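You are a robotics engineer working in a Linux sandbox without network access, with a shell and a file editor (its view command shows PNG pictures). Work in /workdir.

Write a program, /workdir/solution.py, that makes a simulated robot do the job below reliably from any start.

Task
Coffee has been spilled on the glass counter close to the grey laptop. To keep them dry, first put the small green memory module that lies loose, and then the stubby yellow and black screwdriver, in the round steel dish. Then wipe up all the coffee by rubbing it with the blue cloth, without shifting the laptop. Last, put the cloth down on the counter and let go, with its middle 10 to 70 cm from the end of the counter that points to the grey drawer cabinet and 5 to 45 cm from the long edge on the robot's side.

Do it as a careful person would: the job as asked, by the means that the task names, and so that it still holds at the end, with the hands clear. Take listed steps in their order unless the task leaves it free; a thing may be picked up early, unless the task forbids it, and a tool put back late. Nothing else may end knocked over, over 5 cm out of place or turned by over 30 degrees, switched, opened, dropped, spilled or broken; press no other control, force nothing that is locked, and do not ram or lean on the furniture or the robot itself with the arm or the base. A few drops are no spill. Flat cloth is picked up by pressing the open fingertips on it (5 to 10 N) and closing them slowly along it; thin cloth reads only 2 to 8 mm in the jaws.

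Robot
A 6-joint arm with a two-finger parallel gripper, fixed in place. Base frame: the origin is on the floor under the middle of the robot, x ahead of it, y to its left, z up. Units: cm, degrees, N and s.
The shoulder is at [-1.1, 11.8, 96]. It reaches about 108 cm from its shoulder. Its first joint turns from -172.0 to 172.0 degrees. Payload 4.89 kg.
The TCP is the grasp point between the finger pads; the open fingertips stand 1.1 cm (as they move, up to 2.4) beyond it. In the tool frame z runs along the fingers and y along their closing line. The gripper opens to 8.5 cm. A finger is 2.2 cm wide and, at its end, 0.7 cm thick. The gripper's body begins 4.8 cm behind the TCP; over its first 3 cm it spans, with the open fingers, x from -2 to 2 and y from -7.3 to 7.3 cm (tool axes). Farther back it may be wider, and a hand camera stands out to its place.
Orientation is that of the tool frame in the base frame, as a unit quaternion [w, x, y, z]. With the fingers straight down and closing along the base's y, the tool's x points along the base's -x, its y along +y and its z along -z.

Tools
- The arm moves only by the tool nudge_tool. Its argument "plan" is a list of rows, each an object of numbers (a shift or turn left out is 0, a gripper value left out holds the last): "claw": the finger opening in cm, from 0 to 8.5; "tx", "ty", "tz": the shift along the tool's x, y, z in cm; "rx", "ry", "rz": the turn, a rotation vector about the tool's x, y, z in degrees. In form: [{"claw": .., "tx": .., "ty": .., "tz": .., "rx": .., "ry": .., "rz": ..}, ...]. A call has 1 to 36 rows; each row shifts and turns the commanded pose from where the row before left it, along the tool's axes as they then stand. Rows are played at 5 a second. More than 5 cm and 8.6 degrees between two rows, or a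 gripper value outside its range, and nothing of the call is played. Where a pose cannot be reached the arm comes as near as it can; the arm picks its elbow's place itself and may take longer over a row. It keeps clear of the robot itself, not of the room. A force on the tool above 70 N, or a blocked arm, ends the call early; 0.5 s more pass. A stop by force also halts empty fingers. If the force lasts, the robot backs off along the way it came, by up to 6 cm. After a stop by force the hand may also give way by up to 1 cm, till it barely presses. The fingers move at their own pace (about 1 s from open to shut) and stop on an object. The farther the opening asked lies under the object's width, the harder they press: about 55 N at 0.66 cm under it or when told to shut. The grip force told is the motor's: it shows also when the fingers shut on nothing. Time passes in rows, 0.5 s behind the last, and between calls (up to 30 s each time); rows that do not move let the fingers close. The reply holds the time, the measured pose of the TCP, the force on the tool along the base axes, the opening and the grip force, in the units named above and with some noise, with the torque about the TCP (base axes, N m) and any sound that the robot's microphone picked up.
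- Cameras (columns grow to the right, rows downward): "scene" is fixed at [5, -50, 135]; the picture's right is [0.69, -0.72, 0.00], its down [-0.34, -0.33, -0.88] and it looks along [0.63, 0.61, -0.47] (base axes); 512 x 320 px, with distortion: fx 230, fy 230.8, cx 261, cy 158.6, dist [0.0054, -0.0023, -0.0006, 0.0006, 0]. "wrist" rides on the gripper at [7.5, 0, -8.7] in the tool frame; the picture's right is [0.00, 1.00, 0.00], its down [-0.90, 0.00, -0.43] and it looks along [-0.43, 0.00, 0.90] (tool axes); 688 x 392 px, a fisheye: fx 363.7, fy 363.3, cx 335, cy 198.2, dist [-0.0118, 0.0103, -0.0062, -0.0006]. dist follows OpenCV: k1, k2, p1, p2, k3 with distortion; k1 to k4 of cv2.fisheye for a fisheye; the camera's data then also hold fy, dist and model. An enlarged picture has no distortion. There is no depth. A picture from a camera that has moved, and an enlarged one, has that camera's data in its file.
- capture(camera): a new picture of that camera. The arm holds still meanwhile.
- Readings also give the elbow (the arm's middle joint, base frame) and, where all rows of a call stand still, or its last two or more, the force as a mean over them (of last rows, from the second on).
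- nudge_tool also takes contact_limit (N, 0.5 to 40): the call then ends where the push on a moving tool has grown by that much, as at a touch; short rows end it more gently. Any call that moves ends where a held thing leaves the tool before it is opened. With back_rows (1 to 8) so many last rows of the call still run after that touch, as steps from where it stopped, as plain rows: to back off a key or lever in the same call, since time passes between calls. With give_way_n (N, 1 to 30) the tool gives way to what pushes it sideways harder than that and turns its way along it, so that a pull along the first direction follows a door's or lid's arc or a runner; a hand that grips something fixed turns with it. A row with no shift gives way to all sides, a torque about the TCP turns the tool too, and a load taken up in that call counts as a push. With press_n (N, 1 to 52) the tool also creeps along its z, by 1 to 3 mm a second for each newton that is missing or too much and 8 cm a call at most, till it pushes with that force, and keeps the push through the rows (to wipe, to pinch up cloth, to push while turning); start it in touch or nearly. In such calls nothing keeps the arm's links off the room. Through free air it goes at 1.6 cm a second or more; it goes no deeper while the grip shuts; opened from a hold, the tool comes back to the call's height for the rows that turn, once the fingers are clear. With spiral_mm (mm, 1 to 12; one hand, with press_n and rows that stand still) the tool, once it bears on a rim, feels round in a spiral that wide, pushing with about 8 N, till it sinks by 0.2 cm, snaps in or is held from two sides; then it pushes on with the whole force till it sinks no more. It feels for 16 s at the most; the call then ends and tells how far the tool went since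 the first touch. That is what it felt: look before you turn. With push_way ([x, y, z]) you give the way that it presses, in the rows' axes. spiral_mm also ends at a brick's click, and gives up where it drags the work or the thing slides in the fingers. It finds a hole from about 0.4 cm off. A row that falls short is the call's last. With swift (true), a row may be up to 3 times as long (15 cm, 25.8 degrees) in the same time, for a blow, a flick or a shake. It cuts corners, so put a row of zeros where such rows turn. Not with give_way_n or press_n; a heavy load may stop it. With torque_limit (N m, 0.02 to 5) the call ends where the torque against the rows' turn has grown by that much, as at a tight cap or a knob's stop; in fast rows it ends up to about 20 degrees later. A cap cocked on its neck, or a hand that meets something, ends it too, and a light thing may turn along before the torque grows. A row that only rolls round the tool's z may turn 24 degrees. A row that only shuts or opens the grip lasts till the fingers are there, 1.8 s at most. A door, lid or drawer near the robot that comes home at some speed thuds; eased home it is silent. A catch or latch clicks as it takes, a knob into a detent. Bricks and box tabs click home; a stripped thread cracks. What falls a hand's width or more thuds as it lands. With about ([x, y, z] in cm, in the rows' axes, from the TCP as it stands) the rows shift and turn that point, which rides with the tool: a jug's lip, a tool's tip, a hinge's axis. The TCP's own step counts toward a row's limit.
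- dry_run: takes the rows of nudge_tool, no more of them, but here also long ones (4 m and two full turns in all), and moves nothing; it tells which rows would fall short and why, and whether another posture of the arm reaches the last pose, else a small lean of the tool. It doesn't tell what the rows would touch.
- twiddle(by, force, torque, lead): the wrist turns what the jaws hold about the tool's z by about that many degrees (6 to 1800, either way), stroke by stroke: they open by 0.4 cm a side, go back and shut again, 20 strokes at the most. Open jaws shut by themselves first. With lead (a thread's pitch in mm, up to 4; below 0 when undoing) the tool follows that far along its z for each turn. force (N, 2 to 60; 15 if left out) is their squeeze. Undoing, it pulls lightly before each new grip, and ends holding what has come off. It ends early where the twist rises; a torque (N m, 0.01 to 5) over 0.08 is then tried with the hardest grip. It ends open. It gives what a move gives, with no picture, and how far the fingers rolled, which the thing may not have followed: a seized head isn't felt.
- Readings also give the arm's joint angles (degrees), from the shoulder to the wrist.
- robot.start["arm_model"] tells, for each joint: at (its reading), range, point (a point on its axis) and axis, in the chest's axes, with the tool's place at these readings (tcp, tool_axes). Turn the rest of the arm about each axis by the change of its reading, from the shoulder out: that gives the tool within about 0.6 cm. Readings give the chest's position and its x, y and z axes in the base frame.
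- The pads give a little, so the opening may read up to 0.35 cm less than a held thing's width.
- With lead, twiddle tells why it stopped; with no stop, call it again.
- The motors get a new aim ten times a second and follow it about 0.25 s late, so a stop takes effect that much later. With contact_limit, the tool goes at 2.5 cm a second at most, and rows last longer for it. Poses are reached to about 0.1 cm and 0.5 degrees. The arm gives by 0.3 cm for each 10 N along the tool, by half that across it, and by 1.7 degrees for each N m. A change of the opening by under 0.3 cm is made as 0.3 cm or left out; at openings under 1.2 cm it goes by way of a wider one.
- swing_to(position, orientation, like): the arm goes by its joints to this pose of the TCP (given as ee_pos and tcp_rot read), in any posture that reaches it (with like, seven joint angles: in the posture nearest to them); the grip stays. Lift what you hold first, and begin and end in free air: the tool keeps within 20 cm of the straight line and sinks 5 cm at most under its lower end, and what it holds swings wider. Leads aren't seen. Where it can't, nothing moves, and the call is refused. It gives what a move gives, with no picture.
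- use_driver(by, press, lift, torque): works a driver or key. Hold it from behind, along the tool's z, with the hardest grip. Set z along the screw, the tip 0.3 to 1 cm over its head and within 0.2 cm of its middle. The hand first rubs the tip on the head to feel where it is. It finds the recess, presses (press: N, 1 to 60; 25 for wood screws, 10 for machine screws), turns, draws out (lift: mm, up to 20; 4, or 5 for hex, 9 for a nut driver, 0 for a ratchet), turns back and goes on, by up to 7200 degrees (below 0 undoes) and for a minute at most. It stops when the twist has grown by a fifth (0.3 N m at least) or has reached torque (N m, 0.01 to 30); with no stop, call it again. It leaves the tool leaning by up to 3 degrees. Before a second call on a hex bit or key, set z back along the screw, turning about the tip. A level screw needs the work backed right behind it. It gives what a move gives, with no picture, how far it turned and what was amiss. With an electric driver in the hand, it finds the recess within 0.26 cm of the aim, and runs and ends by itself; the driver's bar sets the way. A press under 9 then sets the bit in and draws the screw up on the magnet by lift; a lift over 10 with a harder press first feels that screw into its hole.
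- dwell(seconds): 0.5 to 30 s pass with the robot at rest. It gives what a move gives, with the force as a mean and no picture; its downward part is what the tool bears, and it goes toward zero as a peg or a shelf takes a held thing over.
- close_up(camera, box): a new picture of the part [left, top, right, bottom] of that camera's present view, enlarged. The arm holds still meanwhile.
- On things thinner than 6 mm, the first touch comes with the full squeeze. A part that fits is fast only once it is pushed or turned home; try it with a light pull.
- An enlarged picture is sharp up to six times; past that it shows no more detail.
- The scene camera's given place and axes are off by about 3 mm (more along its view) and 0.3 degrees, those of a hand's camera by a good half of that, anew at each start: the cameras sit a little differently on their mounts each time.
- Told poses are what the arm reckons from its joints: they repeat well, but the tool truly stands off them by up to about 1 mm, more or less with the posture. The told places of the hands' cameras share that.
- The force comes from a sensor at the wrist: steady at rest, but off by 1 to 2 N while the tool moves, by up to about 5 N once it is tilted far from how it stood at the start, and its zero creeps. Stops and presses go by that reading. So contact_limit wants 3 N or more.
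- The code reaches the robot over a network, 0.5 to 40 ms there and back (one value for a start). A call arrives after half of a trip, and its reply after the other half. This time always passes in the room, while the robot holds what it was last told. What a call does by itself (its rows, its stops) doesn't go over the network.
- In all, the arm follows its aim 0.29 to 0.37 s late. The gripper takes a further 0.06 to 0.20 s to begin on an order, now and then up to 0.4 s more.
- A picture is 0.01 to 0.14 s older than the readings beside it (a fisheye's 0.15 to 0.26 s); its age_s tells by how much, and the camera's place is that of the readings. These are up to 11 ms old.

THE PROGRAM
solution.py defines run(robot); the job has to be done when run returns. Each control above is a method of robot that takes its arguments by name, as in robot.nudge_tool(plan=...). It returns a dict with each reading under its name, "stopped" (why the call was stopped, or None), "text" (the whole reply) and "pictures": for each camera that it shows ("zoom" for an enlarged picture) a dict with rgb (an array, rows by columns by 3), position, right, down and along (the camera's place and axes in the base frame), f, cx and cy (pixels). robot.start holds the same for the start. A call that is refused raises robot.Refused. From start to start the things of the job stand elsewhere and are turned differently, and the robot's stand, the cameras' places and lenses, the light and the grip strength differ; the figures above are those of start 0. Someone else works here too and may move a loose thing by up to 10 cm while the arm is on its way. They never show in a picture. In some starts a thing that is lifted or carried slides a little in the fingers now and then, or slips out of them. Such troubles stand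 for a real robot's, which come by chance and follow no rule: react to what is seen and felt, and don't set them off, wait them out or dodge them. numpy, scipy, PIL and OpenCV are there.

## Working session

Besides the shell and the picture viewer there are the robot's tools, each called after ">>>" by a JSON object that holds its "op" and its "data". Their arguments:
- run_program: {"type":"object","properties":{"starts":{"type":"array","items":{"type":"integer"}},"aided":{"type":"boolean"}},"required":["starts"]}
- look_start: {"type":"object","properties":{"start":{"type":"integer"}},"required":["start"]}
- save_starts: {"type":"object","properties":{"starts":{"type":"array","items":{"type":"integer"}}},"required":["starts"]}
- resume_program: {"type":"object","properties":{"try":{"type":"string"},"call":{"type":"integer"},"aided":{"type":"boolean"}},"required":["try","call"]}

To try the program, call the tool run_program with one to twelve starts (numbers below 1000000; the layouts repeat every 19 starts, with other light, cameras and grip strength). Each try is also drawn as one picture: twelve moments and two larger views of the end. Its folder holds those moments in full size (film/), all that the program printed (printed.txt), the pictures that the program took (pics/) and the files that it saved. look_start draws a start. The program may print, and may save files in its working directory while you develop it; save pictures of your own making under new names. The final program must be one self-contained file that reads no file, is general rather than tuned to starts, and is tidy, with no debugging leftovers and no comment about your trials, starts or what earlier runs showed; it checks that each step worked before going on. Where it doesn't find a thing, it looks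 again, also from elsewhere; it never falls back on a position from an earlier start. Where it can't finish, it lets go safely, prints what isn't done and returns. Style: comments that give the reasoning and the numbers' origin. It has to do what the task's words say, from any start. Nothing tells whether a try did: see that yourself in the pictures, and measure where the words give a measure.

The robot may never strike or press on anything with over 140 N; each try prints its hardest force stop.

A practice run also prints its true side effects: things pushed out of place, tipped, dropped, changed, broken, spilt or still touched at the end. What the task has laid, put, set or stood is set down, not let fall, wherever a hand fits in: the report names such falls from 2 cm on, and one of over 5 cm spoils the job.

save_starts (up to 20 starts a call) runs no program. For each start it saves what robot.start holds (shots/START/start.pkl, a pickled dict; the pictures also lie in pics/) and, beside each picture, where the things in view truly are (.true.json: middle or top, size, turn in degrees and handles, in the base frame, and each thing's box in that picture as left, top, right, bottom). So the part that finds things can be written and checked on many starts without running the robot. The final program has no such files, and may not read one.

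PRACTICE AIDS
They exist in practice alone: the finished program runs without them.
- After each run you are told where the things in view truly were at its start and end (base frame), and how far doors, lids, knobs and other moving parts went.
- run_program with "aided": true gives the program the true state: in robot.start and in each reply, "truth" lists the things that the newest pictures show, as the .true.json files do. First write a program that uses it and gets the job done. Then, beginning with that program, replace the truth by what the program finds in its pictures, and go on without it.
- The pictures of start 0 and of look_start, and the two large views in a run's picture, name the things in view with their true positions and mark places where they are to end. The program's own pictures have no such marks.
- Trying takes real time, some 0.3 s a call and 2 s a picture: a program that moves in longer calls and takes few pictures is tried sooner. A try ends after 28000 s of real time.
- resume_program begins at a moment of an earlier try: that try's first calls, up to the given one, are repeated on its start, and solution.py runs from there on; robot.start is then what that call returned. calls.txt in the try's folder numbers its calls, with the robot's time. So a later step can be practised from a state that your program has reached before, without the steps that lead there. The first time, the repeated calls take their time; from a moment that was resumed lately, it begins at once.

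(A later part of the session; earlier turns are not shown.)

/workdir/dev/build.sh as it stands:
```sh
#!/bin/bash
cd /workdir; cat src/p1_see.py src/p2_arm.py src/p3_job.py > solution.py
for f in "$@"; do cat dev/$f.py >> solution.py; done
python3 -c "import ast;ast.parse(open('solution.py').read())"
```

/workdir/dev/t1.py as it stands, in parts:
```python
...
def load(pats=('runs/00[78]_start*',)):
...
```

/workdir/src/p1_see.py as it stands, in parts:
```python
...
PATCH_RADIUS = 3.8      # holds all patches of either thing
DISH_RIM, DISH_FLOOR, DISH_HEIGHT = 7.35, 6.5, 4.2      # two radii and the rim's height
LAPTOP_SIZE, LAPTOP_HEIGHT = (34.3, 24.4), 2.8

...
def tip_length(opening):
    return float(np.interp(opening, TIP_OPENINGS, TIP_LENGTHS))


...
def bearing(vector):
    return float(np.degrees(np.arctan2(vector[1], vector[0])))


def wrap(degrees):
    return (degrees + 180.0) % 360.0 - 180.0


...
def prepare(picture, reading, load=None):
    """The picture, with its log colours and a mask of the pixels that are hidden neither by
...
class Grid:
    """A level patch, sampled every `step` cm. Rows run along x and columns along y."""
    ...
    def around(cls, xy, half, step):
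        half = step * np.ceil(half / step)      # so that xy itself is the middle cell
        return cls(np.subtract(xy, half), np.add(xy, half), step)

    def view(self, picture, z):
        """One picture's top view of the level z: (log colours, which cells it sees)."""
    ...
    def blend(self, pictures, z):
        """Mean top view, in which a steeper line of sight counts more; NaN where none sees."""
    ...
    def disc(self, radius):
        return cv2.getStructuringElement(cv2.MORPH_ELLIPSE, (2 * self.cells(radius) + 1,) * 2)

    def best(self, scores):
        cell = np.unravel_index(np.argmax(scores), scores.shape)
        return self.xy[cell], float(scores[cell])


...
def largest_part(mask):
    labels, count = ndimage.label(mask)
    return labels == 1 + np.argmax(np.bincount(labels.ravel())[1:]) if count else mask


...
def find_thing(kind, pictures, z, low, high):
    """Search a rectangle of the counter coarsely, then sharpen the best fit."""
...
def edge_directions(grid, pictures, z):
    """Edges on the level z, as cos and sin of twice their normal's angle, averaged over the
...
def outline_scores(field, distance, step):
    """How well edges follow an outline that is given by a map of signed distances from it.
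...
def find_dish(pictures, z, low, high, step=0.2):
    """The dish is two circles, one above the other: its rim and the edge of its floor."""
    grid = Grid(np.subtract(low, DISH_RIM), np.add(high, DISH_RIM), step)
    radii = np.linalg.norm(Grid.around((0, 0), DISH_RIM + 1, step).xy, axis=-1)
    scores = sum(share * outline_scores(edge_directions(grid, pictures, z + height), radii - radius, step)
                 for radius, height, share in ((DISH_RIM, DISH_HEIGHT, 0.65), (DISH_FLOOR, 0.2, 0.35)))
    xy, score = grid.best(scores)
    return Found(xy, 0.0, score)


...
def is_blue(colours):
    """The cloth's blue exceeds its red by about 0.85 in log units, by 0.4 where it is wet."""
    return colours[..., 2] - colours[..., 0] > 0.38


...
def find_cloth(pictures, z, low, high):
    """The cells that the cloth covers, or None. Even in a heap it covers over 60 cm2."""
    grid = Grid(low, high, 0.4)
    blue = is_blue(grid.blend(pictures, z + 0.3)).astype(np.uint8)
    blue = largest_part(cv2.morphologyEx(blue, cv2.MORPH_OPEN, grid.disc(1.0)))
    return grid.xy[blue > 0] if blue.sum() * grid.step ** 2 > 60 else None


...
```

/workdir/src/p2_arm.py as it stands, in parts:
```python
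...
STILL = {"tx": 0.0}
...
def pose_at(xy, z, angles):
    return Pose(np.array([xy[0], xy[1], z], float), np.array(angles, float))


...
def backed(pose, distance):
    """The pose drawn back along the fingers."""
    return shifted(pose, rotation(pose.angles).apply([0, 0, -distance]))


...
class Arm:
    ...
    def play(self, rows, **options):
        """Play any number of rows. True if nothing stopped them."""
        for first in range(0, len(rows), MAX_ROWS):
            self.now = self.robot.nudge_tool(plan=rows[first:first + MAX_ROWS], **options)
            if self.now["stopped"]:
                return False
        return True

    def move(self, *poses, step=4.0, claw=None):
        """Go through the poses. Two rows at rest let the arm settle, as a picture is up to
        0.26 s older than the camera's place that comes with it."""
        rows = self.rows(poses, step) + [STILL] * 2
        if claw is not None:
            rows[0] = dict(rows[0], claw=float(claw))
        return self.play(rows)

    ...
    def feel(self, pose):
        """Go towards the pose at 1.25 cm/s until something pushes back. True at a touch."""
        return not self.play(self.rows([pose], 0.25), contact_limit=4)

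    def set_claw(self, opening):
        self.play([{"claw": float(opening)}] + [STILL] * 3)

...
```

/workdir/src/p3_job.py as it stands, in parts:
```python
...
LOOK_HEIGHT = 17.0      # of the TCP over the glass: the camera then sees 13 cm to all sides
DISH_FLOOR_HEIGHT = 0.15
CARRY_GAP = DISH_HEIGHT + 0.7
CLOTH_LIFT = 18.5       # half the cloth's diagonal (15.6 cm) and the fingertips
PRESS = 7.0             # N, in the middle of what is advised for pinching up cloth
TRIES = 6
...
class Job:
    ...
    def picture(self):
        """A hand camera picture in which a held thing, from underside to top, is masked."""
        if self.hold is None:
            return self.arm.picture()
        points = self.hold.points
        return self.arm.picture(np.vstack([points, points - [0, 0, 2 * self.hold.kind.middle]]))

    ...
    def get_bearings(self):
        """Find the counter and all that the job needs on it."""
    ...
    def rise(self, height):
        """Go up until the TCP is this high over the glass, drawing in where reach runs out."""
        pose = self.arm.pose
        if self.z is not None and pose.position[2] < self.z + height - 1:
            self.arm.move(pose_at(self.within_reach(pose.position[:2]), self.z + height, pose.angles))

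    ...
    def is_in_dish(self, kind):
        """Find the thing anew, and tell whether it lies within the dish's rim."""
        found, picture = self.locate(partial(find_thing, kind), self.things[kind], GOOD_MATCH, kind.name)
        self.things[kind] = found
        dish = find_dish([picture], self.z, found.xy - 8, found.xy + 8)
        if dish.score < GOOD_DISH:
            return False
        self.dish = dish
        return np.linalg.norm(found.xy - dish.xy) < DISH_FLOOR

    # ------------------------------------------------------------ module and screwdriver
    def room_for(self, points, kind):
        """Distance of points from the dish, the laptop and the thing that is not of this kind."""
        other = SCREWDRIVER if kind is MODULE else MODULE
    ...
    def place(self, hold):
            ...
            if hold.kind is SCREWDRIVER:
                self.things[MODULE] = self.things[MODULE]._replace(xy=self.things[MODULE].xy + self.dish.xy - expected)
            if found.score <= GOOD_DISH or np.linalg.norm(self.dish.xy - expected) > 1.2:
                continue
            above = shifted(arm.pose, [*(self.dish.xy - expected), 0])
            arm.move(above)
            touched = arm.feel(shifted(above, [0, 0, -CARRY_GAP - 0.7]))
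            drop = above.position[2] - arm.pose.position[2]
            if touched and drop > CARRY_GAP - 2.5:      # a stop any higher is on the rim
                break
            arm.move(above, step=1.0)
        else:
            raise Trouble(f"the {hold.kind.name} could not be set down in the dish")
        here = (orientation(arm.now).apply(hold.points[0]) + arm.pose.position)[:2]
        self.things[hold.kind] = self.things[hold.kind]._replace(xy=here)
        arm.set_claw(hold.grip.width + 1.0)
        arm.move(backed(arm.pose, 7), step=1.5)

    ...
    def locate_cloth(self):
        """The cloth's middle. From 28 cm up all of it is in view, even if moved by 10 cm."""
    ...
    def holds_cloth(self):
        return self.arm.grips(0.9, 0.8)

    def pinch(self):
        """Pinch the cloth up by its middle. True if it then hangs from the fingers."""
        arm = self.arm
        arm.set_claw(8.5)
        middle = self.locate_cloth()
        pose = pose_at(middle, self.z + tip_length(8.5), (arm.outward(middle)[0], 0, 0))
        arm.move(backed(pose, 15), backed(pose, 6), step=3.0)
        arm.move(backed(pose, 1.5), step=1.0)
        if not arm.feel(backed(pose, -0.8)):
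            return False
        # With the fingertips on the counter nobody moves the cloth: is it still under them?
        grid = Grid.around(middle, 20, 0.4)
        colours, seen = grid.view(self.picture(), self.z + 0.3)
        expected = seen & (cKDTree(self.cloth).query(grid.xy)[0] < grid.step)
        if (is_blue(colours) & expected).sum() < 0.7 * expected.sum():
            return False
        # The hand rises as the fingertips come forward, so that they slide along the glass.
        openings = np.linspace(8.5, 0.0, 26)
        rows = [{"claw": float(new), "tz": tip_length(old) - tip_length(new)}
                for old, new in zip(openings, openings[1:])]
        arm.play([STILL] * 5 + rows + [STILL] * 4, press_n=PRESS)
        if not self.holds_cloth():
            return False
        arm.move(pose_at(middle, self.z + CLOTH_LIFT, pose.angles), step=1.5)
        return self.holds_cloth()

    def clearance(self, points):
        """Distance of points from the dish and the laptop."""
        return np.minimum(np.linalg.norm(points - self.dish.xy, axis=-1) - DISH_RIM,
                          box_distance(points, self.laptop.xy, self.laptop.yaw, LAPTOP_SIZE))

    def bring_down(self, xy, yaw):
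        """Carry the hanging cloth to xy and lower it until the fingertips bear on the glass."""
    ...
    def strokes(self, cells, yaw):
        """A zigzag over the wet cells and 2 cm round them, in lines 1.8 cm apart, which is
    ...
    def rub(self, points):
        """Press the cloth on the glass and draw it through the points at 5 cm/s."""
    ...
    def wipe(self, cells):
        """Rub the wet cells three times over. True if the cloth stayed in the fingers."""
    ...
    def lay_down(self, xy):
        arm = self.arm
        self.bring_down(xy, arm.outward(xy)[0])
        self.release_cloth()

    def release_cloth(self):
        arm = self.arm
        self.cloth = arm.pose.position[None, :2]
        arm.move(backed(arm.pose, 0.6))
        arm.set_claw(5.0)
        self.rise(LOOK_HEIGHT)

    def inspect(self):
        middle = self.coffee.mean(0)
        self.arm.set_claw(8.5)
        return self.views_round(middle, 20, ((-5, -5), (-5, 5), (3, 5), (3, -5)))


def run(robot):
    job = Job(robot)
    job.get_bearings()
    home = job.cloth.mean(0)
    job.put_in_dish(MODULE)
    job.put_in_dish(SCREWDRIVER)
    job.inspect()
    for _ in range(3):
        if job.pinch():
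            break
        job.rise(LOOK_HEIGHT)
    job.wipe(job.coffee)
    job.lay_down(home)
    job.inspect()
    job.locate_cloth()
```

```bash
cd /workdir && grep -v 'picture$' runs/010_start0/log.txt | tail -n +30 | cut -c1-170
```

```text
    #19 t35 n25 [61.36, 27.47, 82.12] F [0.2, -0.8, 0.7] w 4.84 0.0 stopped in row 22: the force on the tool changed by as much as was asked; the commanded pose now lies 
    #20 t36 n3 [61.35, 27.49, 82.29] F [0.4, -0.2, -0.1] w 4.84 0.0 
    #21 t38 n4 [61.35, 27.5, 82.32] F [0.2, -0.2, 0.0] w 3.0 31.6 
  PICK memory module -> Hold(memory module,0)
    #22 t40 n7 [61.36, 27.51, 87.24] F [0.3, 0.1, -0.1] w 3.0 31.8 
    #23 dry would fall short: row 2 (row 2: joint 3 at its end (1 is at 
    #24 dry every row is in reach
  CHOOSE_PLACE Hold(memory module,0) -> ([96.35 -9.8 ],[-7.94  3.    0.  ])
  ROUTE -> [89.41 12.2 ]
    #25 t47 n30 [96.29, -9.7, 87.54] F [0.1, 0.3, -0.2] w 3.0 31.3 
      TRUE emory module [96.6, -9.8, 85.4] -8.0 3 
  find_dish -> Found(95.70,-12.50,0,s0.60)
    #27 t48 n3 [96.15, -9.7, 87.53] F [0.5, 0.0, -0.3] w 3.0 31.1 
    #28 t52 n23 [96.2, -9.66, 83.91] F [0.4, -0.2, 0.8] w 3.0 31.9 stopped in row 18: the force on the tool changed by as much as was asked; the commanded pose now lies o
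    #29 t54 n4 [96.2, -9.66, 83.91] F [0.3, -0.3, 0.4] w 4.0 0.0 
    #30 t56 n7 [95.88, -9.63, 90.93] F [0.0, 0.4, -1.1] w 4.0 0.1 
  PLACE Hold(memory module,0) -> None
    #31 t58 n5 [90.51, -9.05, 96.93] F [0.4, 0.2, 0.0] w 4.0 0.0 
    #32 t60 n4 [90.52, -9.05, 96.92] F [0.4, 0.4, -0.1] w 8.53 0.1 
    #33 t61 n3 [90.53, -9.05, 97.1] F [0.5, -0.2, -0.1] w 8.53 0.0 
      TRUE emory module [96.6, -9.7, 81.6] -8.0 0 
  find_thing memory module -> Found(96.98,-10.01,-8,s0.86)
  find_dish -> Found(95.63,-12.36,0,s0.76)
  IS_IN_DISH memory module -> True
  PUT_IN_DISH memory module -> None
    #35 t63 n4 [90.53, -9.05, 97.1] F [0.4, -0.1, -0.4] w 8.53 0.1 
    #36 t66 n11 [56.1, -7.26, 96.91] F [0.9, 0.3, 0.2] w 8.53 0.0 
  find_thing screwdriver -> Found(57.90,-7.35,78,s0.88)
  find_dish -> Found(67.15,4.50,0,s0.36)
  IS_IN_DISH screwdriver -> False
    #38 dry every row is in reach
  CHOOSE_GRASP screwdriver -> ((0,3.40,5.60),Pose([57.9 -7.4 82. ],[78.  0. -0.]))
    #39 t70 n15 [57.99, -7.33, 88.0] F [0.6, -0.1, 0.2] w 5.64 0.0 
  find_thing screwdriver -> Found(58.40,-7.45,76,s0.74)
    #41 t71 n3 [58.37, -7.44, 86.96] F [0.0, 0.1, 0.1] w 5.64 0.0 
    #42 t75 n16 [58.43, -7.51, 82.95] F [0.4, -0.1, -0.1] w 5.64 0.1 
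    #43 t77 n4 [58.43, -7.51, 82.97] F [0.2, -0.1, 0.2] w 3.56 42.3 
  PICK screwdriver -> Hold(screwdriver,0)
    #44 t79 n7 [58.37, -7.47, 87.88] F [0.2, 0.1, -1.5] w 3.56 42.7 
    #45 dry every row is in reach
  CHOOSE_PLACE Hold(screwdriver,0) -> ([ 93.63 -13.61],[-7.84  0.16  0.02])
  ROUTE -> [60.34 -7.61]
    #46 t84 n21 [93.55, -13.76, 87.93] F [0.0, -0.1, -1.0] w 3.56 42.3 
      TRUE  screwdriver [95.9, -14.1, 86.6] -8.0 0 
  find_dish -> Found(95.48,-12.31,0,s0.59)
    #48 t85 n3 [93.47, -13.69, 87.91] F [0.0, 0.1, -0.8] w 3.56 42.4 
    #49 t89 n23 [93.44, -13.73, 84.37] F [0.4, -0.1, 0.5] w 3.56 42.3 stopped in row 17: the force on the tool changed by as much as was asked; the commanded pose now lie
    #50 t91 n4 [93.44, -13.73, 84.37] F [0.3, 0.2, 0.5] w 4.44 0.0 
    #51 t93 n7 [93.43, -13.71, 91.33] F [0.4, 0.3, -0.4] w 4.44 0.1 
  PLACE Hold(screwdriver,0) -> None
    #52 t94 n4 [89.97, -13.12, 97.06] F [0.5, 0.0, -0.4] w 4.44 0.1 
    #53 t96 n4 [89.97, -13.12, 97.05] F [0.3, 0.3, -0.5] w 8.48 0.1 
    #54 t98 n3 [89.95, -13.26, 97.0] F [0.3, 0.2, 0.2] w 8.48 0.2 
      TRUE  screwdriver [95.8, -14.1, 83.0] -8.0 0 
  find_thing screwdriver -> Found(94.15,-13.97,-8,s0.81)
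  find_dish -> Found(95.80,-12.32,0,s0.72)
  IS_IN_DISH screwdriver -> True
  PUT_IN_DISH screwdriver -> None
    #56 t100 n4 [89.95, -13.25, 97.01] F [0.3, 0.0, 0.3] w 8.48 0.0 
    #57 t102 n7 [74.21, -3.15, 100.06] F [-0.4, 0.5, -0.4] w 8.48 0.0 
    #59 t103 n5 [73.99, 6.82, 99.92] F [-0.1, 0.1, 0.0] w 8.48 0.1 
    #61 t104 n4 [81.88, 6.92, 100.01] F [-0.6, -0.1, -0.1] w 8.48 0.1 
    #63 t106 n5 [82.31, -3.01, 100.02] F [-0.3, 0.9, -0.1] w 8.48 0.1 
  INSPECT -> (pic,pic,pic,pic)
    #65 t108 n4 [82.31, -3.02, 100.02] F [-0.5, 0.8, -0.7] w 8.48 0.1 
    #66 t111 n13 [74.49, 38.35, 107.8] F [-0.4, 0.4, -0.1] w 8.48 0.1 
    #68 t112 n5 [69.27, 46.69, 108.02] F [-0.5, -0.4, 0.2] w 8.48 0.1 
  find_cloth -> arr(2945, 2)~[73.9 43.5]
    #70 t115 n11 [73.99, 43.54, 87.05] F [0.0, -0.1, 0.1] w 8.48 0.1 
    #71 t117 n7 [73.86, 43.54, 82.57] F [0.4, -0.3, 0.1] w 8.48 0.0 
    #72 t120 n10 [73.92, 43.58, 81.2] F [0.3, 0.1, 1.1] w 8.53 0.4 stopped in row 9: the force on the tool changed by as much as was asked; the commanded pose now lies on
    #74 t139 n34 [73.91, 43.54, 82.54] F [0.5, -0.2, 1.2] w 0.32 0.8 stopped in row 29: the held thing left the tool; the commanded pose is now the measured one
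  PINCH -> False
    #75 t140 n6 [73.91, 43.52, 97.0] F [0.8, -0.1, -0.8] w 0.32 0.8 
    #76 t143 n4 [73.91, 43.52, 96.99] F [0.5, -0.3, -0.5] w 8.53 0.1 
    #77 t145 n6 [74.9, 38.24, 107.96] F [0.3, 0.3, -0.1] w 8.53 0.0 
      TRUE eaning cloth [74.0, 42.1, 81.6]   0.39
    #79 t146 n5 [69.58, 46.64, 108.03] F [0.3, -0.2, -0.3] w 8.53 0.0 
  find_cloth -> arr(1072, 2)~[73.6 42. ]
    #81 t149 n11 [73.52, 42.0, 87.06] F [0.3, -0.1, 0.4] w 8.53 0.0 
    #82 t151 n7 [73.55, 42.0, 82.56] F [0.4, 0.5, 0.4] w 8.53 0.1 
    #83 t154 n10 [73.64, 42.08, 81.25] F [0.3, 0.5, 1.1] w 8.53 0.4 stopped in row 9: the force on the tool changed by as much as was asked; the commanded pose now lies o
      TRUE eaning cloth [74.1, 41.6, 81.1]   0.39
    #85 t161 n34 [73.7, 42.06, 82.56] F [-0.4, -1.6, 7.6] w 0.48 33.6 
    #86 t164 n13 [73.58, 41.93, 98.16] F [0.1, 0.1, -0.6] w 0.41 54.6 
  PINCH -> True
    #87 t169 n19 [78.96, 1.86, 98.64] F [0.2, 0.1, -0.1] w 0.36 54.2 
    #88 t170 n4 [78.96, 1.87, 98.64] F [0.3, 0.1, -0.1] w 0.36 54.3 
    #89 t174 n14 [79.05, 1.93, 84.64] F [0.5, 0.0, -0.1] w 0.36 54.4 
    #90 t176 n13 [79.19, 1.95, 82.94] F [0.2, 0.0, 1.3] w 0.36 55.0 stopped in row 10: the force on the tool changed by as much as was asked; the commanded pose now lies 
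    #91 t184 n36 [76.77, 2.97, 82.6] F [-2.3, 2.0, 8.1] w 0.36 54.7 
    #92 t192 n36 [83.28, 4.56, 82.6] F [1.9, -1.4, 6.1] w 0.36 54.6 
    #93 t195 n12 [84.93, 5.54, 82.61] F [-1.0, 2.3, 6.5] w 0.36 54.3 
  RUB -> True
    #94 t202 n36 [80.72, -0.07, 82.62] F [1.3, 1.7, 6.0] w 0.36 54.6 
    #95 t210 n36 [74.14, 0.19, 82.6] F [0.9, -2.2, 5.9] w 0.36 54.4 
    #96 t214 n18 [74.06, 3.19, 82.62] F [1.6, 2.3, 6.2] w 0.36 54.5 
  RUB -> True
    #97 t222 n36 [78.81, 2.95, 82.6] F [-2.3, -0.7, 6.7] w 0.36 54.6 
    #98 t230 n36 [79.0, -2.37, 82.61] F [2.6, 0.4, 5.8] w 0.36 55.0 
    #99 t233 n11 [82.65, -3.93, 82.59] F [-2.6, -0.5, 7.4] w 0.36 54.6 
  RUB -> True
    #100 t235 n10 [79.13, 1.87, 82.61] F [0.9, -2.5, 5.7] w 0.36 54.3 
  RUB -> True
    #101 t239 n13 [79.01, 1.92, 98.06] F [0.0, -0.1, -0.7] w 0.36 54.2 
  WIPE -> True
    #102 t243 n19 [73.62, 43.58, 98.58] F [0.3, -0.6, -0.5] w 0.36 55.3 
    #103 t245 n4 [73.65, 43.59, 98.58] F [0.2, -0.3, -0.6] w 0.36 54.5 
    #104 t248 n14 [73.66, 43.58, 84.55] F [0.0, 0.1, 0.0] w 0.36 54.6 
    #105 t251 n12 [73.67, 43.59, 82.82] F [-0.1, 0.2, 1.5] w 0.36 55.2 stopped in row 10: the force on the tool changed by as much as was asked; the commanded pose now li
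    #106 t252 n3 [73.67, 43.56, 83.35] F [0.2, 0.2, 0.0] w 0.36 55.2 
    #107 t254 n4 [73.67, 43.56, 83.35] F [-0.1, 0.6, 0.0] w 5.0 0.1 
    #108 t256 n6 [73.65, 43.57, 97.0] F [0.1, 0.4, -0.7] w 5.0 0.0 
  LAY_DOWN -> None
    #109 t258 n4 [73.65, 43.58, 97.0] F [-0.2, 0.1, -0.8] w 8.48 0.0 
    #110 t261 n14 [74.17, -3.2, 100.0] F [-0.3, 0.6, -0.4] w 8.48 0.1 
      TRUE eaning cloth [73.3, 44.3, 81.7]   0.19
    #112 t263 n5 [73.93, 6.82, 100.01] F [-0.6, 0.2, 0.5] w 8.48 0.1 
    #114 t264 n5 [81.88, 6.97, 99.97] F [-0.3, 0.4, 0.1] w 8.48 0.0 
    #116 t266 n5 [82.31, -3.05, 100.08] F [-0.5, 0.6, -0.2] w 8.48 0.1 
  INSPECT -> (pic,pic,pic,pic)
    #118 t269 n13 [74.58, 38.28, 107.9] F [-0.2, 0.0, -0.4] w 8.48 0.1 
    #120 t271 n5 [69.33, 46.79, 108.01] F [-0.3, -0.1, 0.0] w 8.48 0.0 
  find_cloth -> arr(411, 2)~[72.4 43.4]
```

View /workdir/runs/010_start16/film.png

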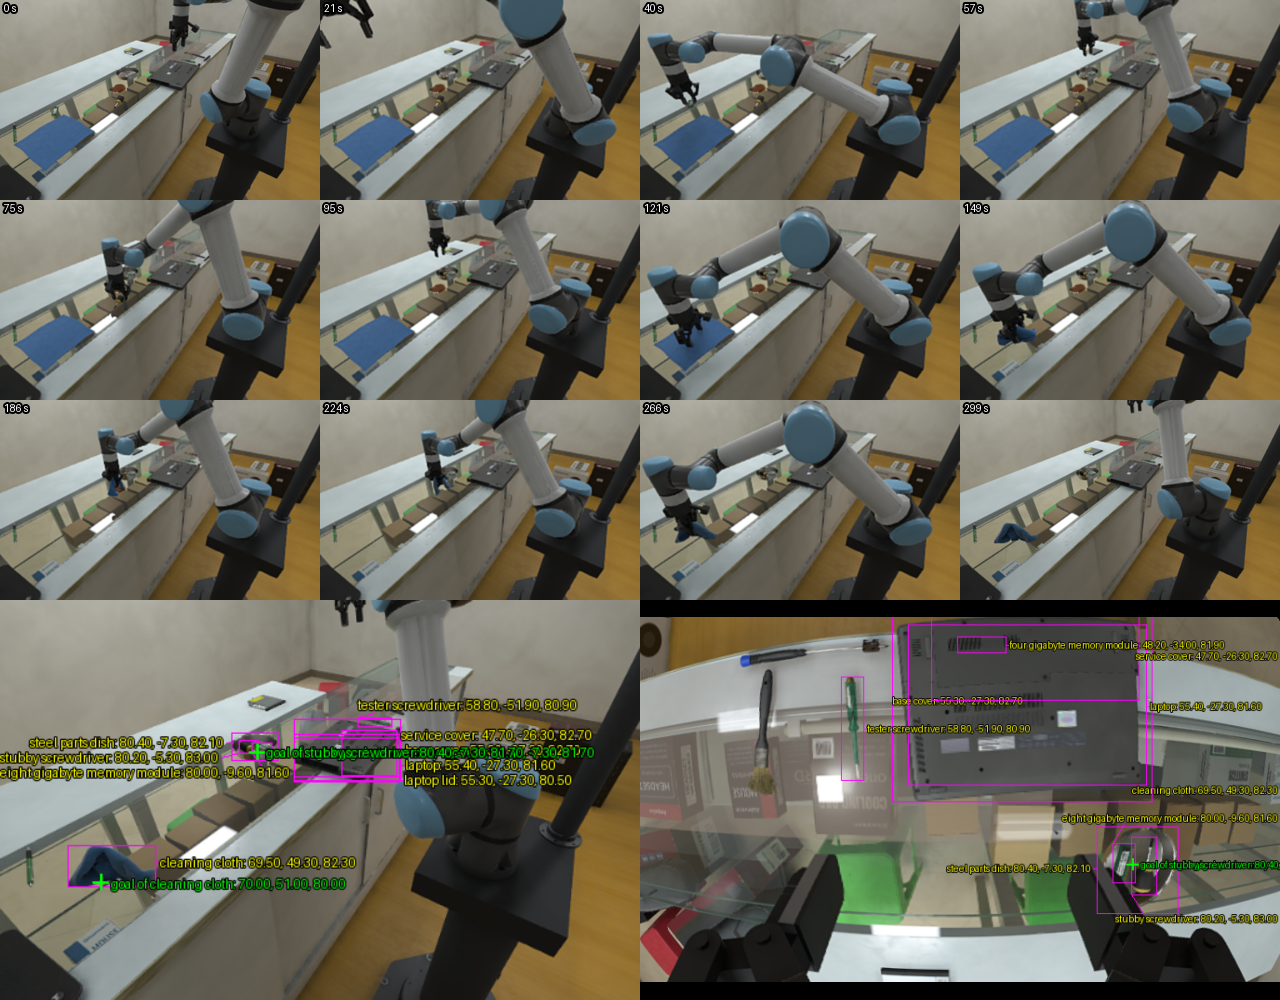

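```bash
cd /workdir && grep -v 'picture$' runs/010_start16/log.txt | sed -n '/INSPECT/,$p' | cut -c1-150 | head -60; cat > dev/pp.py <<'E'
import sys,pickle,glob,time
exec(open('/workdir/src/p1_see.py').read())
def pics(d):
    out={}
    for n,last,r in pickle.load(open(d+'/pics.pkl','rb')):
        k,p=list(r['pictures'].items())[0]
        out[n]=prepare(p,last) if k=='wrist' else p
        out[n]['reading']=last; out[n]['truth']=r.get('truth',[])
    return out
def show(ims,cols=2,name='/workdir/tmp/m.png',w=None):
    ims=[np.clip(np.nan_to_num(i),0,255).astype(np.uint8) for i in ims]
    ims=[np.dstack([i]*3) if i.ndim==2 else i for i in ims]
    if w: ims=[cv2.resize(i,(w,int(w*i.shape[0]/i.shape[1])),interpolation=cv2.INTER_AREA if i.shape[1]>w else cv2.INTER_CUBIC) for i in ims]
    H,W=max(i.shape[0] for i in ims),max(i.shape[1] for i in ims)
    T=[np.pad(i,((0,H-i.shape[0]+2),(0,W-i.shape[1]+2),(0,0))) for i in ims]
    while len(T)%cols: T.append(T[0]*0)
    cv2.imwrite(name,np.vstack([np.hstack(T[i:i+cols]) for i in range(0,len(T),cols)])[...,::-1])
def rgb(c): return np.exp(c)-6
E
python3 - <<'E'
exec(open('/workdir/dev/pp.py').read())
a=pics('runs/010_start0'); b=pics('runs/010_start16'); print(list(a),list(b))
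ka=list(a); kb=list(b)
show([a[ka[-1]]['rgb'],b[kb[-6]]['rgb'],a[ka[-4]]['rgb'],b[kb[-9]]['rgb']])
E
```

```text
  INSPECT -> (pic,pic,pic,pic)
    #64 t109 n4 [78.54, 2.39, 100.05] F [-0.2, 0.2, 0.2] w 8.53 0.0 
    #65 t112 n13 [70.14, 43.72, 107.9] F [0.0, -0.2, 0.8] w 8.53 0.1 
    #67 t114 n5 [64.15, 51.61, 108.03] F [-0.3, -0.2, 0.2] w 8.53 0.0 
  find_cloth -> arr(3003, 2)~[68.9 48.9]
    #69 t116 n11 [68.97, 48.97, 87.08] F [-0.1, 0.1, 0.6] w 8.53 0.0 
    #70 t118 n7 [68.9, 48.93, 82.44] F [-0.1, 0.1, 0.6] w 8.53 0.2 
    #71 t121 n9 [68.95, 48.92, 81.21] F [-0.1, -0.2, 1.4] w 8.53 0.4 stopped in row 8: the force on the tool changed by as much as was asked; the comm
    #73 t130 n34 [68.91, 48.92, 82.55] F [0.0, 0.4, 1.0] w 0.37 1.8 stopped in row 29: the held thing left the tool; the commanded pose is now the mea
  PINCH -> False
    #74 t132 n6 [68.93, 48.94, 96.99] F [-0.3, 0.0, -0.3] w 0.37 0.2 
    #75 t135 n4 [68.93, 48.94, 96.98] F [-0.5, -0.3, -0.2] w 8.53 0.0 
    #76 t136 n6 [70.39, 43.73, 107.91] F [-0.3, 0.1, -0.3] w 8.53 0.1 
      TRUE eaning cloth [68.9, 48.9, 82.7]   0.27
    #78 t138 n5 [64.17, 51.64, 108.02] F [-0.2, -0.4, -0.2] w 8.53 0.1 
  find_cloth -> arr(691, 2)~[67.9 47.7]
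    #80 t141 n11 [67.91, 47.8, 87.04] F [-0.4, 0.0, -0.1] w 8.53 0.1 
    #81 t143 n7 [67.87, 47.78, 82.49] F [-0.5, 0.3, 0.0] w 8.53 0.1 
    #82 t145 n9 [67.97, 47.71, 81.29] F [-0.5, 0.2, 1.7] w 8.53 0.2 stopped in row 8: the force on the tool changed by as much as was asked; the comma
      TRUE eaning cloth [69.0, 49.0, 82.2]   0.27
    #84 t149 n34 [67.98, 47.74, 82.18] F [-1.3, 1.0, 5.4] w 5.49 1.8 stopped in row 14: the held thing left the tool; the commanded pose is now the me
  PINCH -> False
    #85 t151 n6 [68.0, 47.75, 96.93] F [-0.3, 0.4, 0.3] w 5.42 0.1 
    #86 t153 n4 [68.0, 47.76, 96.93] F [-0.4, 0.2, 0.4] w 8.53 0.1 
    #87 t154 n6 [69.33, 42.52, 107.98] F [0.0, 0.1, -0.1] w 8.53 0.0 
    #89 t156 n5 [63.28, 50.56, 107.97] F [-0.1, 0.0, 0.1] w 8.53 0.0 
  find_cloth -> arr(680, 2)~[68.  48.1]
    #91 t159 n11 [68.1, 48.03, 87.06] F [-0.2, 0.1, 0.0] w 8.53 0.0 
    #92 t161 n7 [68.08, 48.09, 82.55] F [0.1, -0.2, 0.7] w 8.53 0.0 
    #93 t163 n10 [68.05, 48.08, 81.23] F [-0.3, 0.2, 0.9] w 8.53 0.2 stopped in row 8: the force on the tool changed by as much as was asked; the comm
    #95 t174 n34 [68.13, 48.18, 82.55] F [-0.6, 1.2, 7.1] w 0.56 42.7 
    #96 t177 n13 [68.01, 48.12, 98.11] F [0.2, 0.2, -0.6] w 0.56 42.8 
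  PINCH -> True
    #97 t181 n18 [74.36, 9.13, 98.54] F [0.2, 0.8, 0.0] w 0.56 41.8 
    #98 t183 n4 [74.36, 9.14, 98.54] F [0.2, 0.7, -0.3] w 0.56 42.3 
    #99 t186 n14 [74.46, 9.03, 84.64] F [0.2, 0.4, -0.3] w 0.56 42.4 
    #100 t189 n13 [74.47, 9.02, 82.72] F [-0.5, 0.0, 1.9] w 0.56 42.8 stopped in row 11: the force on the tool changed by as much as was asked; the co
    #101 t197 n36 [76.04, 9.4, 82.6] F [-1.7, 3.2, 7.8] w 0.56 41.7 
    #102 t205 n36 [72.34, 3.78, 82.62] F [1.1, -2.0, 6.0] w 0.56 41.9 
    #103 t208 n16 [70.88, 2.64, 82.61] F [-0.9, 2.5, 7.8] w 0.56 42.0 
  RUB -> True
    #104 t216 n36 [69.03, 6.61, 82.62] F [-0.9, 3.1, 6.6] w 0.56 42.1 
    #105 t224 n36 [76.72, 5.6, 82.61] F [-2.5, -1.2, 6.4] w 0.56 42.1 
    #106 t230 n25 [80.36, 3.17, 82.61] F [-2.0, -0.5, 6.5] w 0.56 41.9 
  RUB -> True
    #107 t238 n36 [71.89, 6.42, 82.62] F [2.4, -0.7, 6.3] w 0.56 42.1 
    #108 t245 n36 [73.22, 11.82, 82.63] F [-1.9, 1.4, 6.7] w 0.56 42.6 
    #109 t251 n23 [78.86, 13.24, 82.61] F [-2.2, 1.1, 7.1] w 0.56 42.3 
  RUB -> True
    #110 t253 n10 [74.63, 9.09, 82.59] F [2.3, 2.9, 8.2] w 0.56 42.3 
  RUB -> True
    #111 t256 n13 [74.62, 9.06, 98.17] F [0.1, 0.8, -1.0] w 0.56 41.8 
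  WIPE -> True
    #112 t261 n19 [68.66, 48.84, 98.42] F [0.3, 0.0, -0.4] w 0.53 40.6 
    #113 t262 n4 [68.66, 48.83, 98.43] F [0.4, 0.2, -0.6] w 0.53 40.9 
    #114 t266 n14 [68.81, 48.79, 84.52] F [0.4, 0.7, -0.1] w 0.53 41.0 
    #115 t268 n12 [68.8, 48.84, 82.72] F [0.5, 0.1, 1.7] w 0.53 40.9 stopped in row 10: the force on the tool changed by as much as was asked; the com
    #116 t270 n3 [68.78, 48.83, 83.2] F [0.6, 0.2, -0.6] w 0.53 40.8 
    #117 t272 n4 [68.78, 48.83, 83.19] F [0.4, 0.2, -0.5] w 5.05 0.0 
    #118 t274 n6 [68.66, 48.87, 97.08] F [0.4, 0.8, -0.7] w 5.05 0.0 
[3, 5, 7, 9, 11, 14, 17, 26, 34, 37, 40, 47, 55, 58, 60, 62, 64, 67, 69, 73, 78, 80, 84, 111, 113, 115, 117, 119, 121] [3, 5, 7, 9, 11, 14, 17, 25, 33, 36, 39, 46, 54, 57, 59, 61, 63, 66, 68, 72, 77, 79, 83, 88, 90, 94, 121, 123, 125, 127, 129, 131, 133, 135, 137, 139, 141]
```

View /workdir/tmp/m.png

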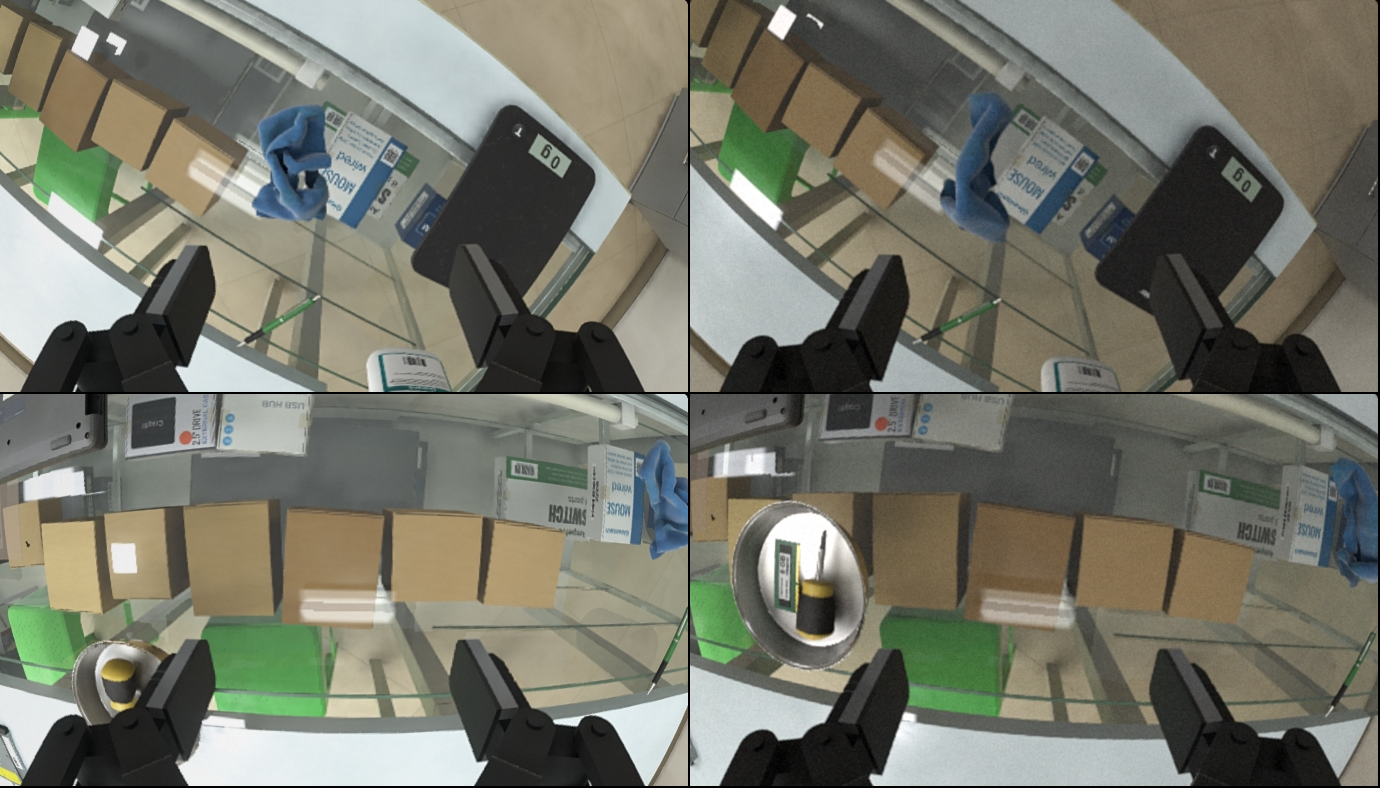

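```bash
cd /workdir && python3 - <<'E'
exec(open('/workdir/dev/pp.py').read())
for d,c,ks in (('runs/010_start0',(95.8,-12.3),(26,34,47,55)),('runs/010_start16',(80.4,-7.3),(25,33,46,54,57,63))):
    a=pics(d); P=[a[k] for k in ks]
    g=Grid.around(c,9.5,0.1); radii=np.linalg.norm(Grid.around((0,0),8.5,.1).xy,axis=-1)
    for h in (0.2,0.8,1.2,1.4,1.6,2.0,3.8,4.0,4.2,4.4):
        f=edge_directions(g,P,80+h); res=[]
        for r in np.arange(5,8,.1):
            xy,s=g.best(outline_scores(f,radii-r,.1)); res.append((s,r,xy))
        s,r,xy=max([x for x in res if (x[1]<6.8)==(h<3)],key=lambda x:x[0]); print(h,round(s,2),round(r,1),np.round(xy-c,1))
E
```

```text
0.2 0.62 6.6 [ 0.2 -0.2]
0.8 0.66 6.4 [-0.1 -0.1]
1.2 0.67 6.3 [-0.3 -0.1]
1.4 0.66 6.2 [-0.4 -0.1]
1.6 0.65 6.2 [-0.5  0. ]
2.0 0.63 6.1 [-0.7  0. ]
3.8 0.69 7.4 [-0.  -0.2]
4.0 0.69 7.3 [-0.1 -0.1]
4.2 0.68 7.2 [-0.2 -0.1]
4.4 0.67 7.1 [-0.3 -0.1]
0.2 0.55 6.7 [0.3 0.1]
0.8 0.62 6.5 [0.1 0.1]
1.2 0.66 6.4 [-0.   0.2]
1.4 0.68 6.3 [-0.1  0.2]
1.6 0.68 6.3 [-0.2  0.2]
2.0 0.67 6.2 [-0.3  0.2]
3.8 0.6 7.3 [-0.2  0.2]
4.0 0.61 7.3 [-0.3  0.3]
4.2 0.61 7.2 [-0.4  0.3]
4.4 0.61 7.1 [-0.4  0.3]
```

```bash
cd /workdir && python3 - <<'E'
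exec(open('dev/t1.py').read().split("if __name__")[0])
for d in load():
    o=d['off']; print(d['n'],o,'dish',np.round(d['dish']['centre'][:2]-o),'mod',np.round(d['module']['centre'][:2]-o),'drv',np.round(d['driver']['centre'][:2]-o),'cloth',np.round(d['cloth']['centre'][:2]-o))
E
```

```text
0 [0. 0.] dish [ 96. -12.] mod [62. 28.] drv [59. -5.] cloth [74. 44.]
1 [-5.  5.] dish [ 94. -29.] mod [88. 19.] drv [59. 23.] cloth [74. 44.]
2 [-10.   5.] dish [ 91. -30.] mod [65. 25.] drv [76. 23.] cloth [74. 44.]
3 [0. 0.] dish [ 94. -13.] mod [88. 13.] drv [68. 18.] cloth [74. 44.]
4 [-10.  10.] dish [ 91. -42.] mod [70. 28.] drv [54. -5.] cloth [74. 44.]
5 [-5. 10.] dish [ 92. -22.] mod [70. 20.] drv [58. 22.] cloth [74. 44.]
6 [-5.  0.] dish [ 97. -36.] mod [97. 14.] drv [72. 22.] cloth [74. 44.]
7 [-5.  0.] dish [ 94. -38.] mod [87. 14.] drv [69. -0.] cloth [74. 44.]
8 [-5.  5.] dish [ 95. -40.] mod [97. 27.] drv [57. 13.] cloth [74. 44.]
9 [-10.   0.] dish [ 90. -22.] mod [76. 12.] drv [62. 12.] cloth [74. 44.]
10 [-5.  5.] dish [ 97. -19.] mod [87. 14.] drv [54. -1.] cloth [74. 44.]
11 [ 0. 10.] dish [ 94. -40.] mod [94. 27.] drv [62. -8.] cloth [74. 44.]
12 [0. 0.] dish [ 95. -13.] mod [81. 12.] drv [58. 13.] cloth [74. 44.]
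13 [0. 5.] dish [ 89. -12.] mod [64. 25.] drv [54. -2.] cloth [74. 44.]
14 [-5.  5.] dish [ 97. -25.] mod [57. 18.] drv [67. 24.] cloth [74. 44.]
15 [-5.  0.] dish [ 93. -44.] mod [92. 14.] drv [57. -2.] cloth [74. 44.]
16 [-5.  5.] dish [ 85. -12.] mod [91. 35.] drv [69. 13.] cloth [74. 44.]
17 [0. 0.] dish [ 96. -12.] mod [62. 16.] drv [78. -8.] cloth [74. 44.]
18 [-10.   0.] dish [97. -4.] mod [72. 12.] drv [57. 15.] cloth [74. 44.]
```

```bash
cd /workdir && python3 - <<'E'
s=open('src/p1_see.py').read()
s=s.replace('''DISH_RIM, DISH_FLOOR, DISH_HEIGHT = 7.35, 6.5, 4.2      # two radii and the rim's height
''','''DISH_RIM, DISH_HEIGHT = 7.35, 4.2               # radius, and height over the glass
DISH_FLOOR, DISH_FLOOR_HEIGHT = 6.3, 1.4        # the same for its floor, which stands on a foot
''')
s=s.replace('''                 for radius, height, share in ((DISH_RIM, DISH_HEIGHT, 0.65), (DISH_FLOOR, 0.2, 0.35)))''','''                 for radius, height, share in ((DISH_RIM, DISH_HEIGHT, 0.6), (DISH_FLOOR, DISH_FLOOR_HEIGHT, 0.4)))''')
s=s.replace('''    """The cells that the cloth covers, or None. Even in a heap it covers over 60 cm2."""
    grid = Grid(low, high, 0.4)
    blue = is_blue(grid.blend(pictures, z + 0.3)).astype(np.uint8)
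    blue = largest_part(cv2.morphologyEx(blue, cv2.MORPH_OPEN, grid.disc(1.0)))
    return grid.xy[blue > 0] if blue.sum() * grid.step ** 2 > 60 else None
''','''    """The cells that the cloth covers, or None. Flat, it covers 480 cm2; as a heap, about
    70 cm2 and 4 cm high. Blue print under the glass is narrower and differs between views."""
    grid = Grid(low, high, 0.4)
    blue = is_blue(grid.blend(pictures, z + 1.5)).astype(np.uint8)
    blue = cv2.morphologyEx(blue, cv2.MORPH_CLOSE, grid.disc(0.4))      # shadows in the folds
    blue = largest_part(cv2.morphologyEx(blue, cv2.MORPH_OPEN, grid.disc(1.0)))
    return grid.xy[blue > 0] if blue.sum() * grid.step ** 2 > 25 else None
''')
open('src/p1_see.py','w').write(s)
s=open('src/p3_job.py').read()
s=s.replace("DISH_FLOOR_HEIGHT = 0.15\n","")
s=s.replace('''        self.dish = dish
        return np.linalg.norm(found.xy - dish.xy) < DISH_FLOOR
''','''        self.dish = dish
        if np.linalg.norm(found.xy - dish.xy) > DISH_FLOOR:
            return False
        self.things[kind] = find_thing(kind, [picture], self.z + DISH_FLOOR_HEIGHT, found.xy - 6, found.xy + 6)
        return True
''')
s=s.replace('''            if touched and drop > CARRY_GAP - 2.5:      # a stop any higher is on the rim
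''','''            # The floor is 3.5 cm down; the rim would be 0.7 cm down and the glass 4.9 cm.
            if touched and 1.8 < drop < 4.3:
''')
a=s.index('    def pinch(self):'); b=s.index('    def clearance(self')
s=s[:a]+'''    def pinch_pose(self):
        """Open fingertips on the cloth, as near to its middle as the dish and laptop allow."""
        middle = self.locate_cloth()
        cost = np.linalg.norm(self.cloth - middle, axis=1) + 5 * np.maximum(7 - self.clearance(self.cloth), 0)
        xy = self.cloth[np.argmin(cost)]
        # The jaws close across a long heap; on a square cloth any way will do.
        variances, axes = np.linalg.eigh(np.cov(self.cloth.T))
        outward, _ = self.arm.outward(xy)
        off = wrap(2 * (bearing(axes[:, 1]) - outward)) / 2 if variances[1] > 2 * variances[0] else 0.0
        return pose_at(xy, self.z + tip_length(8.5), (outward + off, 0, 0))

    def gather(self):
        """Close the fingers slowly along the glass, pressing on it. True if they hold cloth."""
        arm = self.arm
        for _ in range(TRIES):      # a fold that gives way in the jaws ends a call early
            # Below 1.2 cm the jaws cannot take small steps, so the last one goes all the way.
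            openings = [*np.arange(arm.now["gripper_width"], 1.3, -0.35), 0.0, 0.0]
            # The hand rises as the fingertips come forward.
            rows = [{"claw": float(new), "tz": tip_length(old) - tip_length(new)}
                    for old, new in zip(openings, openings[1:])]
            if arm.play([STILL] * 5 + rows + [STILL] * 5, press_n=PRESS):
                break
        return self.holds_cloth()

    def pinch(self):
        """Pinch the cloth up. True if it then hangs from the fingers."""
        arm = self.arm
        arm.set_claw(8.5)
        pose = self.pinch_pose()
        arm.move(backed(pose, 15), backed(pose, 5), step=3.0)
        if not arm.feel(backed(pose, -0.8)) or arm.pose.position[2] > pose.position[2] + 1.5:
            return False
        # With the fingertips on the counter nobody moves the cloth: is it still under them?
        grid = Grid.around(pose.position[:2], 20, 0.4)
        colours, seen = grid.view(self.picture(), self.z + 0.3)
        expected = seen & (cKDTree(self.cloth).query(grid.xy)[0] < grid.step)
        if (is_blue(colours) & expected).sum() < 0.6 * expected.sum() or not self.gather():
            return False
        arm.move(pose_at(pose.position, self.z + CLOTH_LIFT, pose.angles), step=1.5)
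        return self.holds_cloth()

'''+s[b:]
s=s[:s.index('\n\ndef run(robot)')]
s+='''

def run(robot):
    job = Job(robot)
    job.get_bearings()
    home = job.cloth.mean(0)
    job.inspect()
    for k in range(3):
        for _ in range(3):
            if job.pinch():
                break
            job.release_cloth()
        c = job.coffee.mean(0)
        if k == 0:
            job.bring_down(c + [0, 12], 0); job.rub([c + [0, -6], c + [3, -6], c + [3, 16]])
        elif k == 1:
            job.bring_down(c, 0); job.rub(job.strokes(job.coffee, 0))
        else:
            job.wipe(job.coffee)
        job.rise(CLOTH_LIFT)
        job.lay_down(home)
        job.inspect()
'''
open('src/p3_job.py','w').write(s)
E
dev/build.sh hooks
```

```text
(no output)
```

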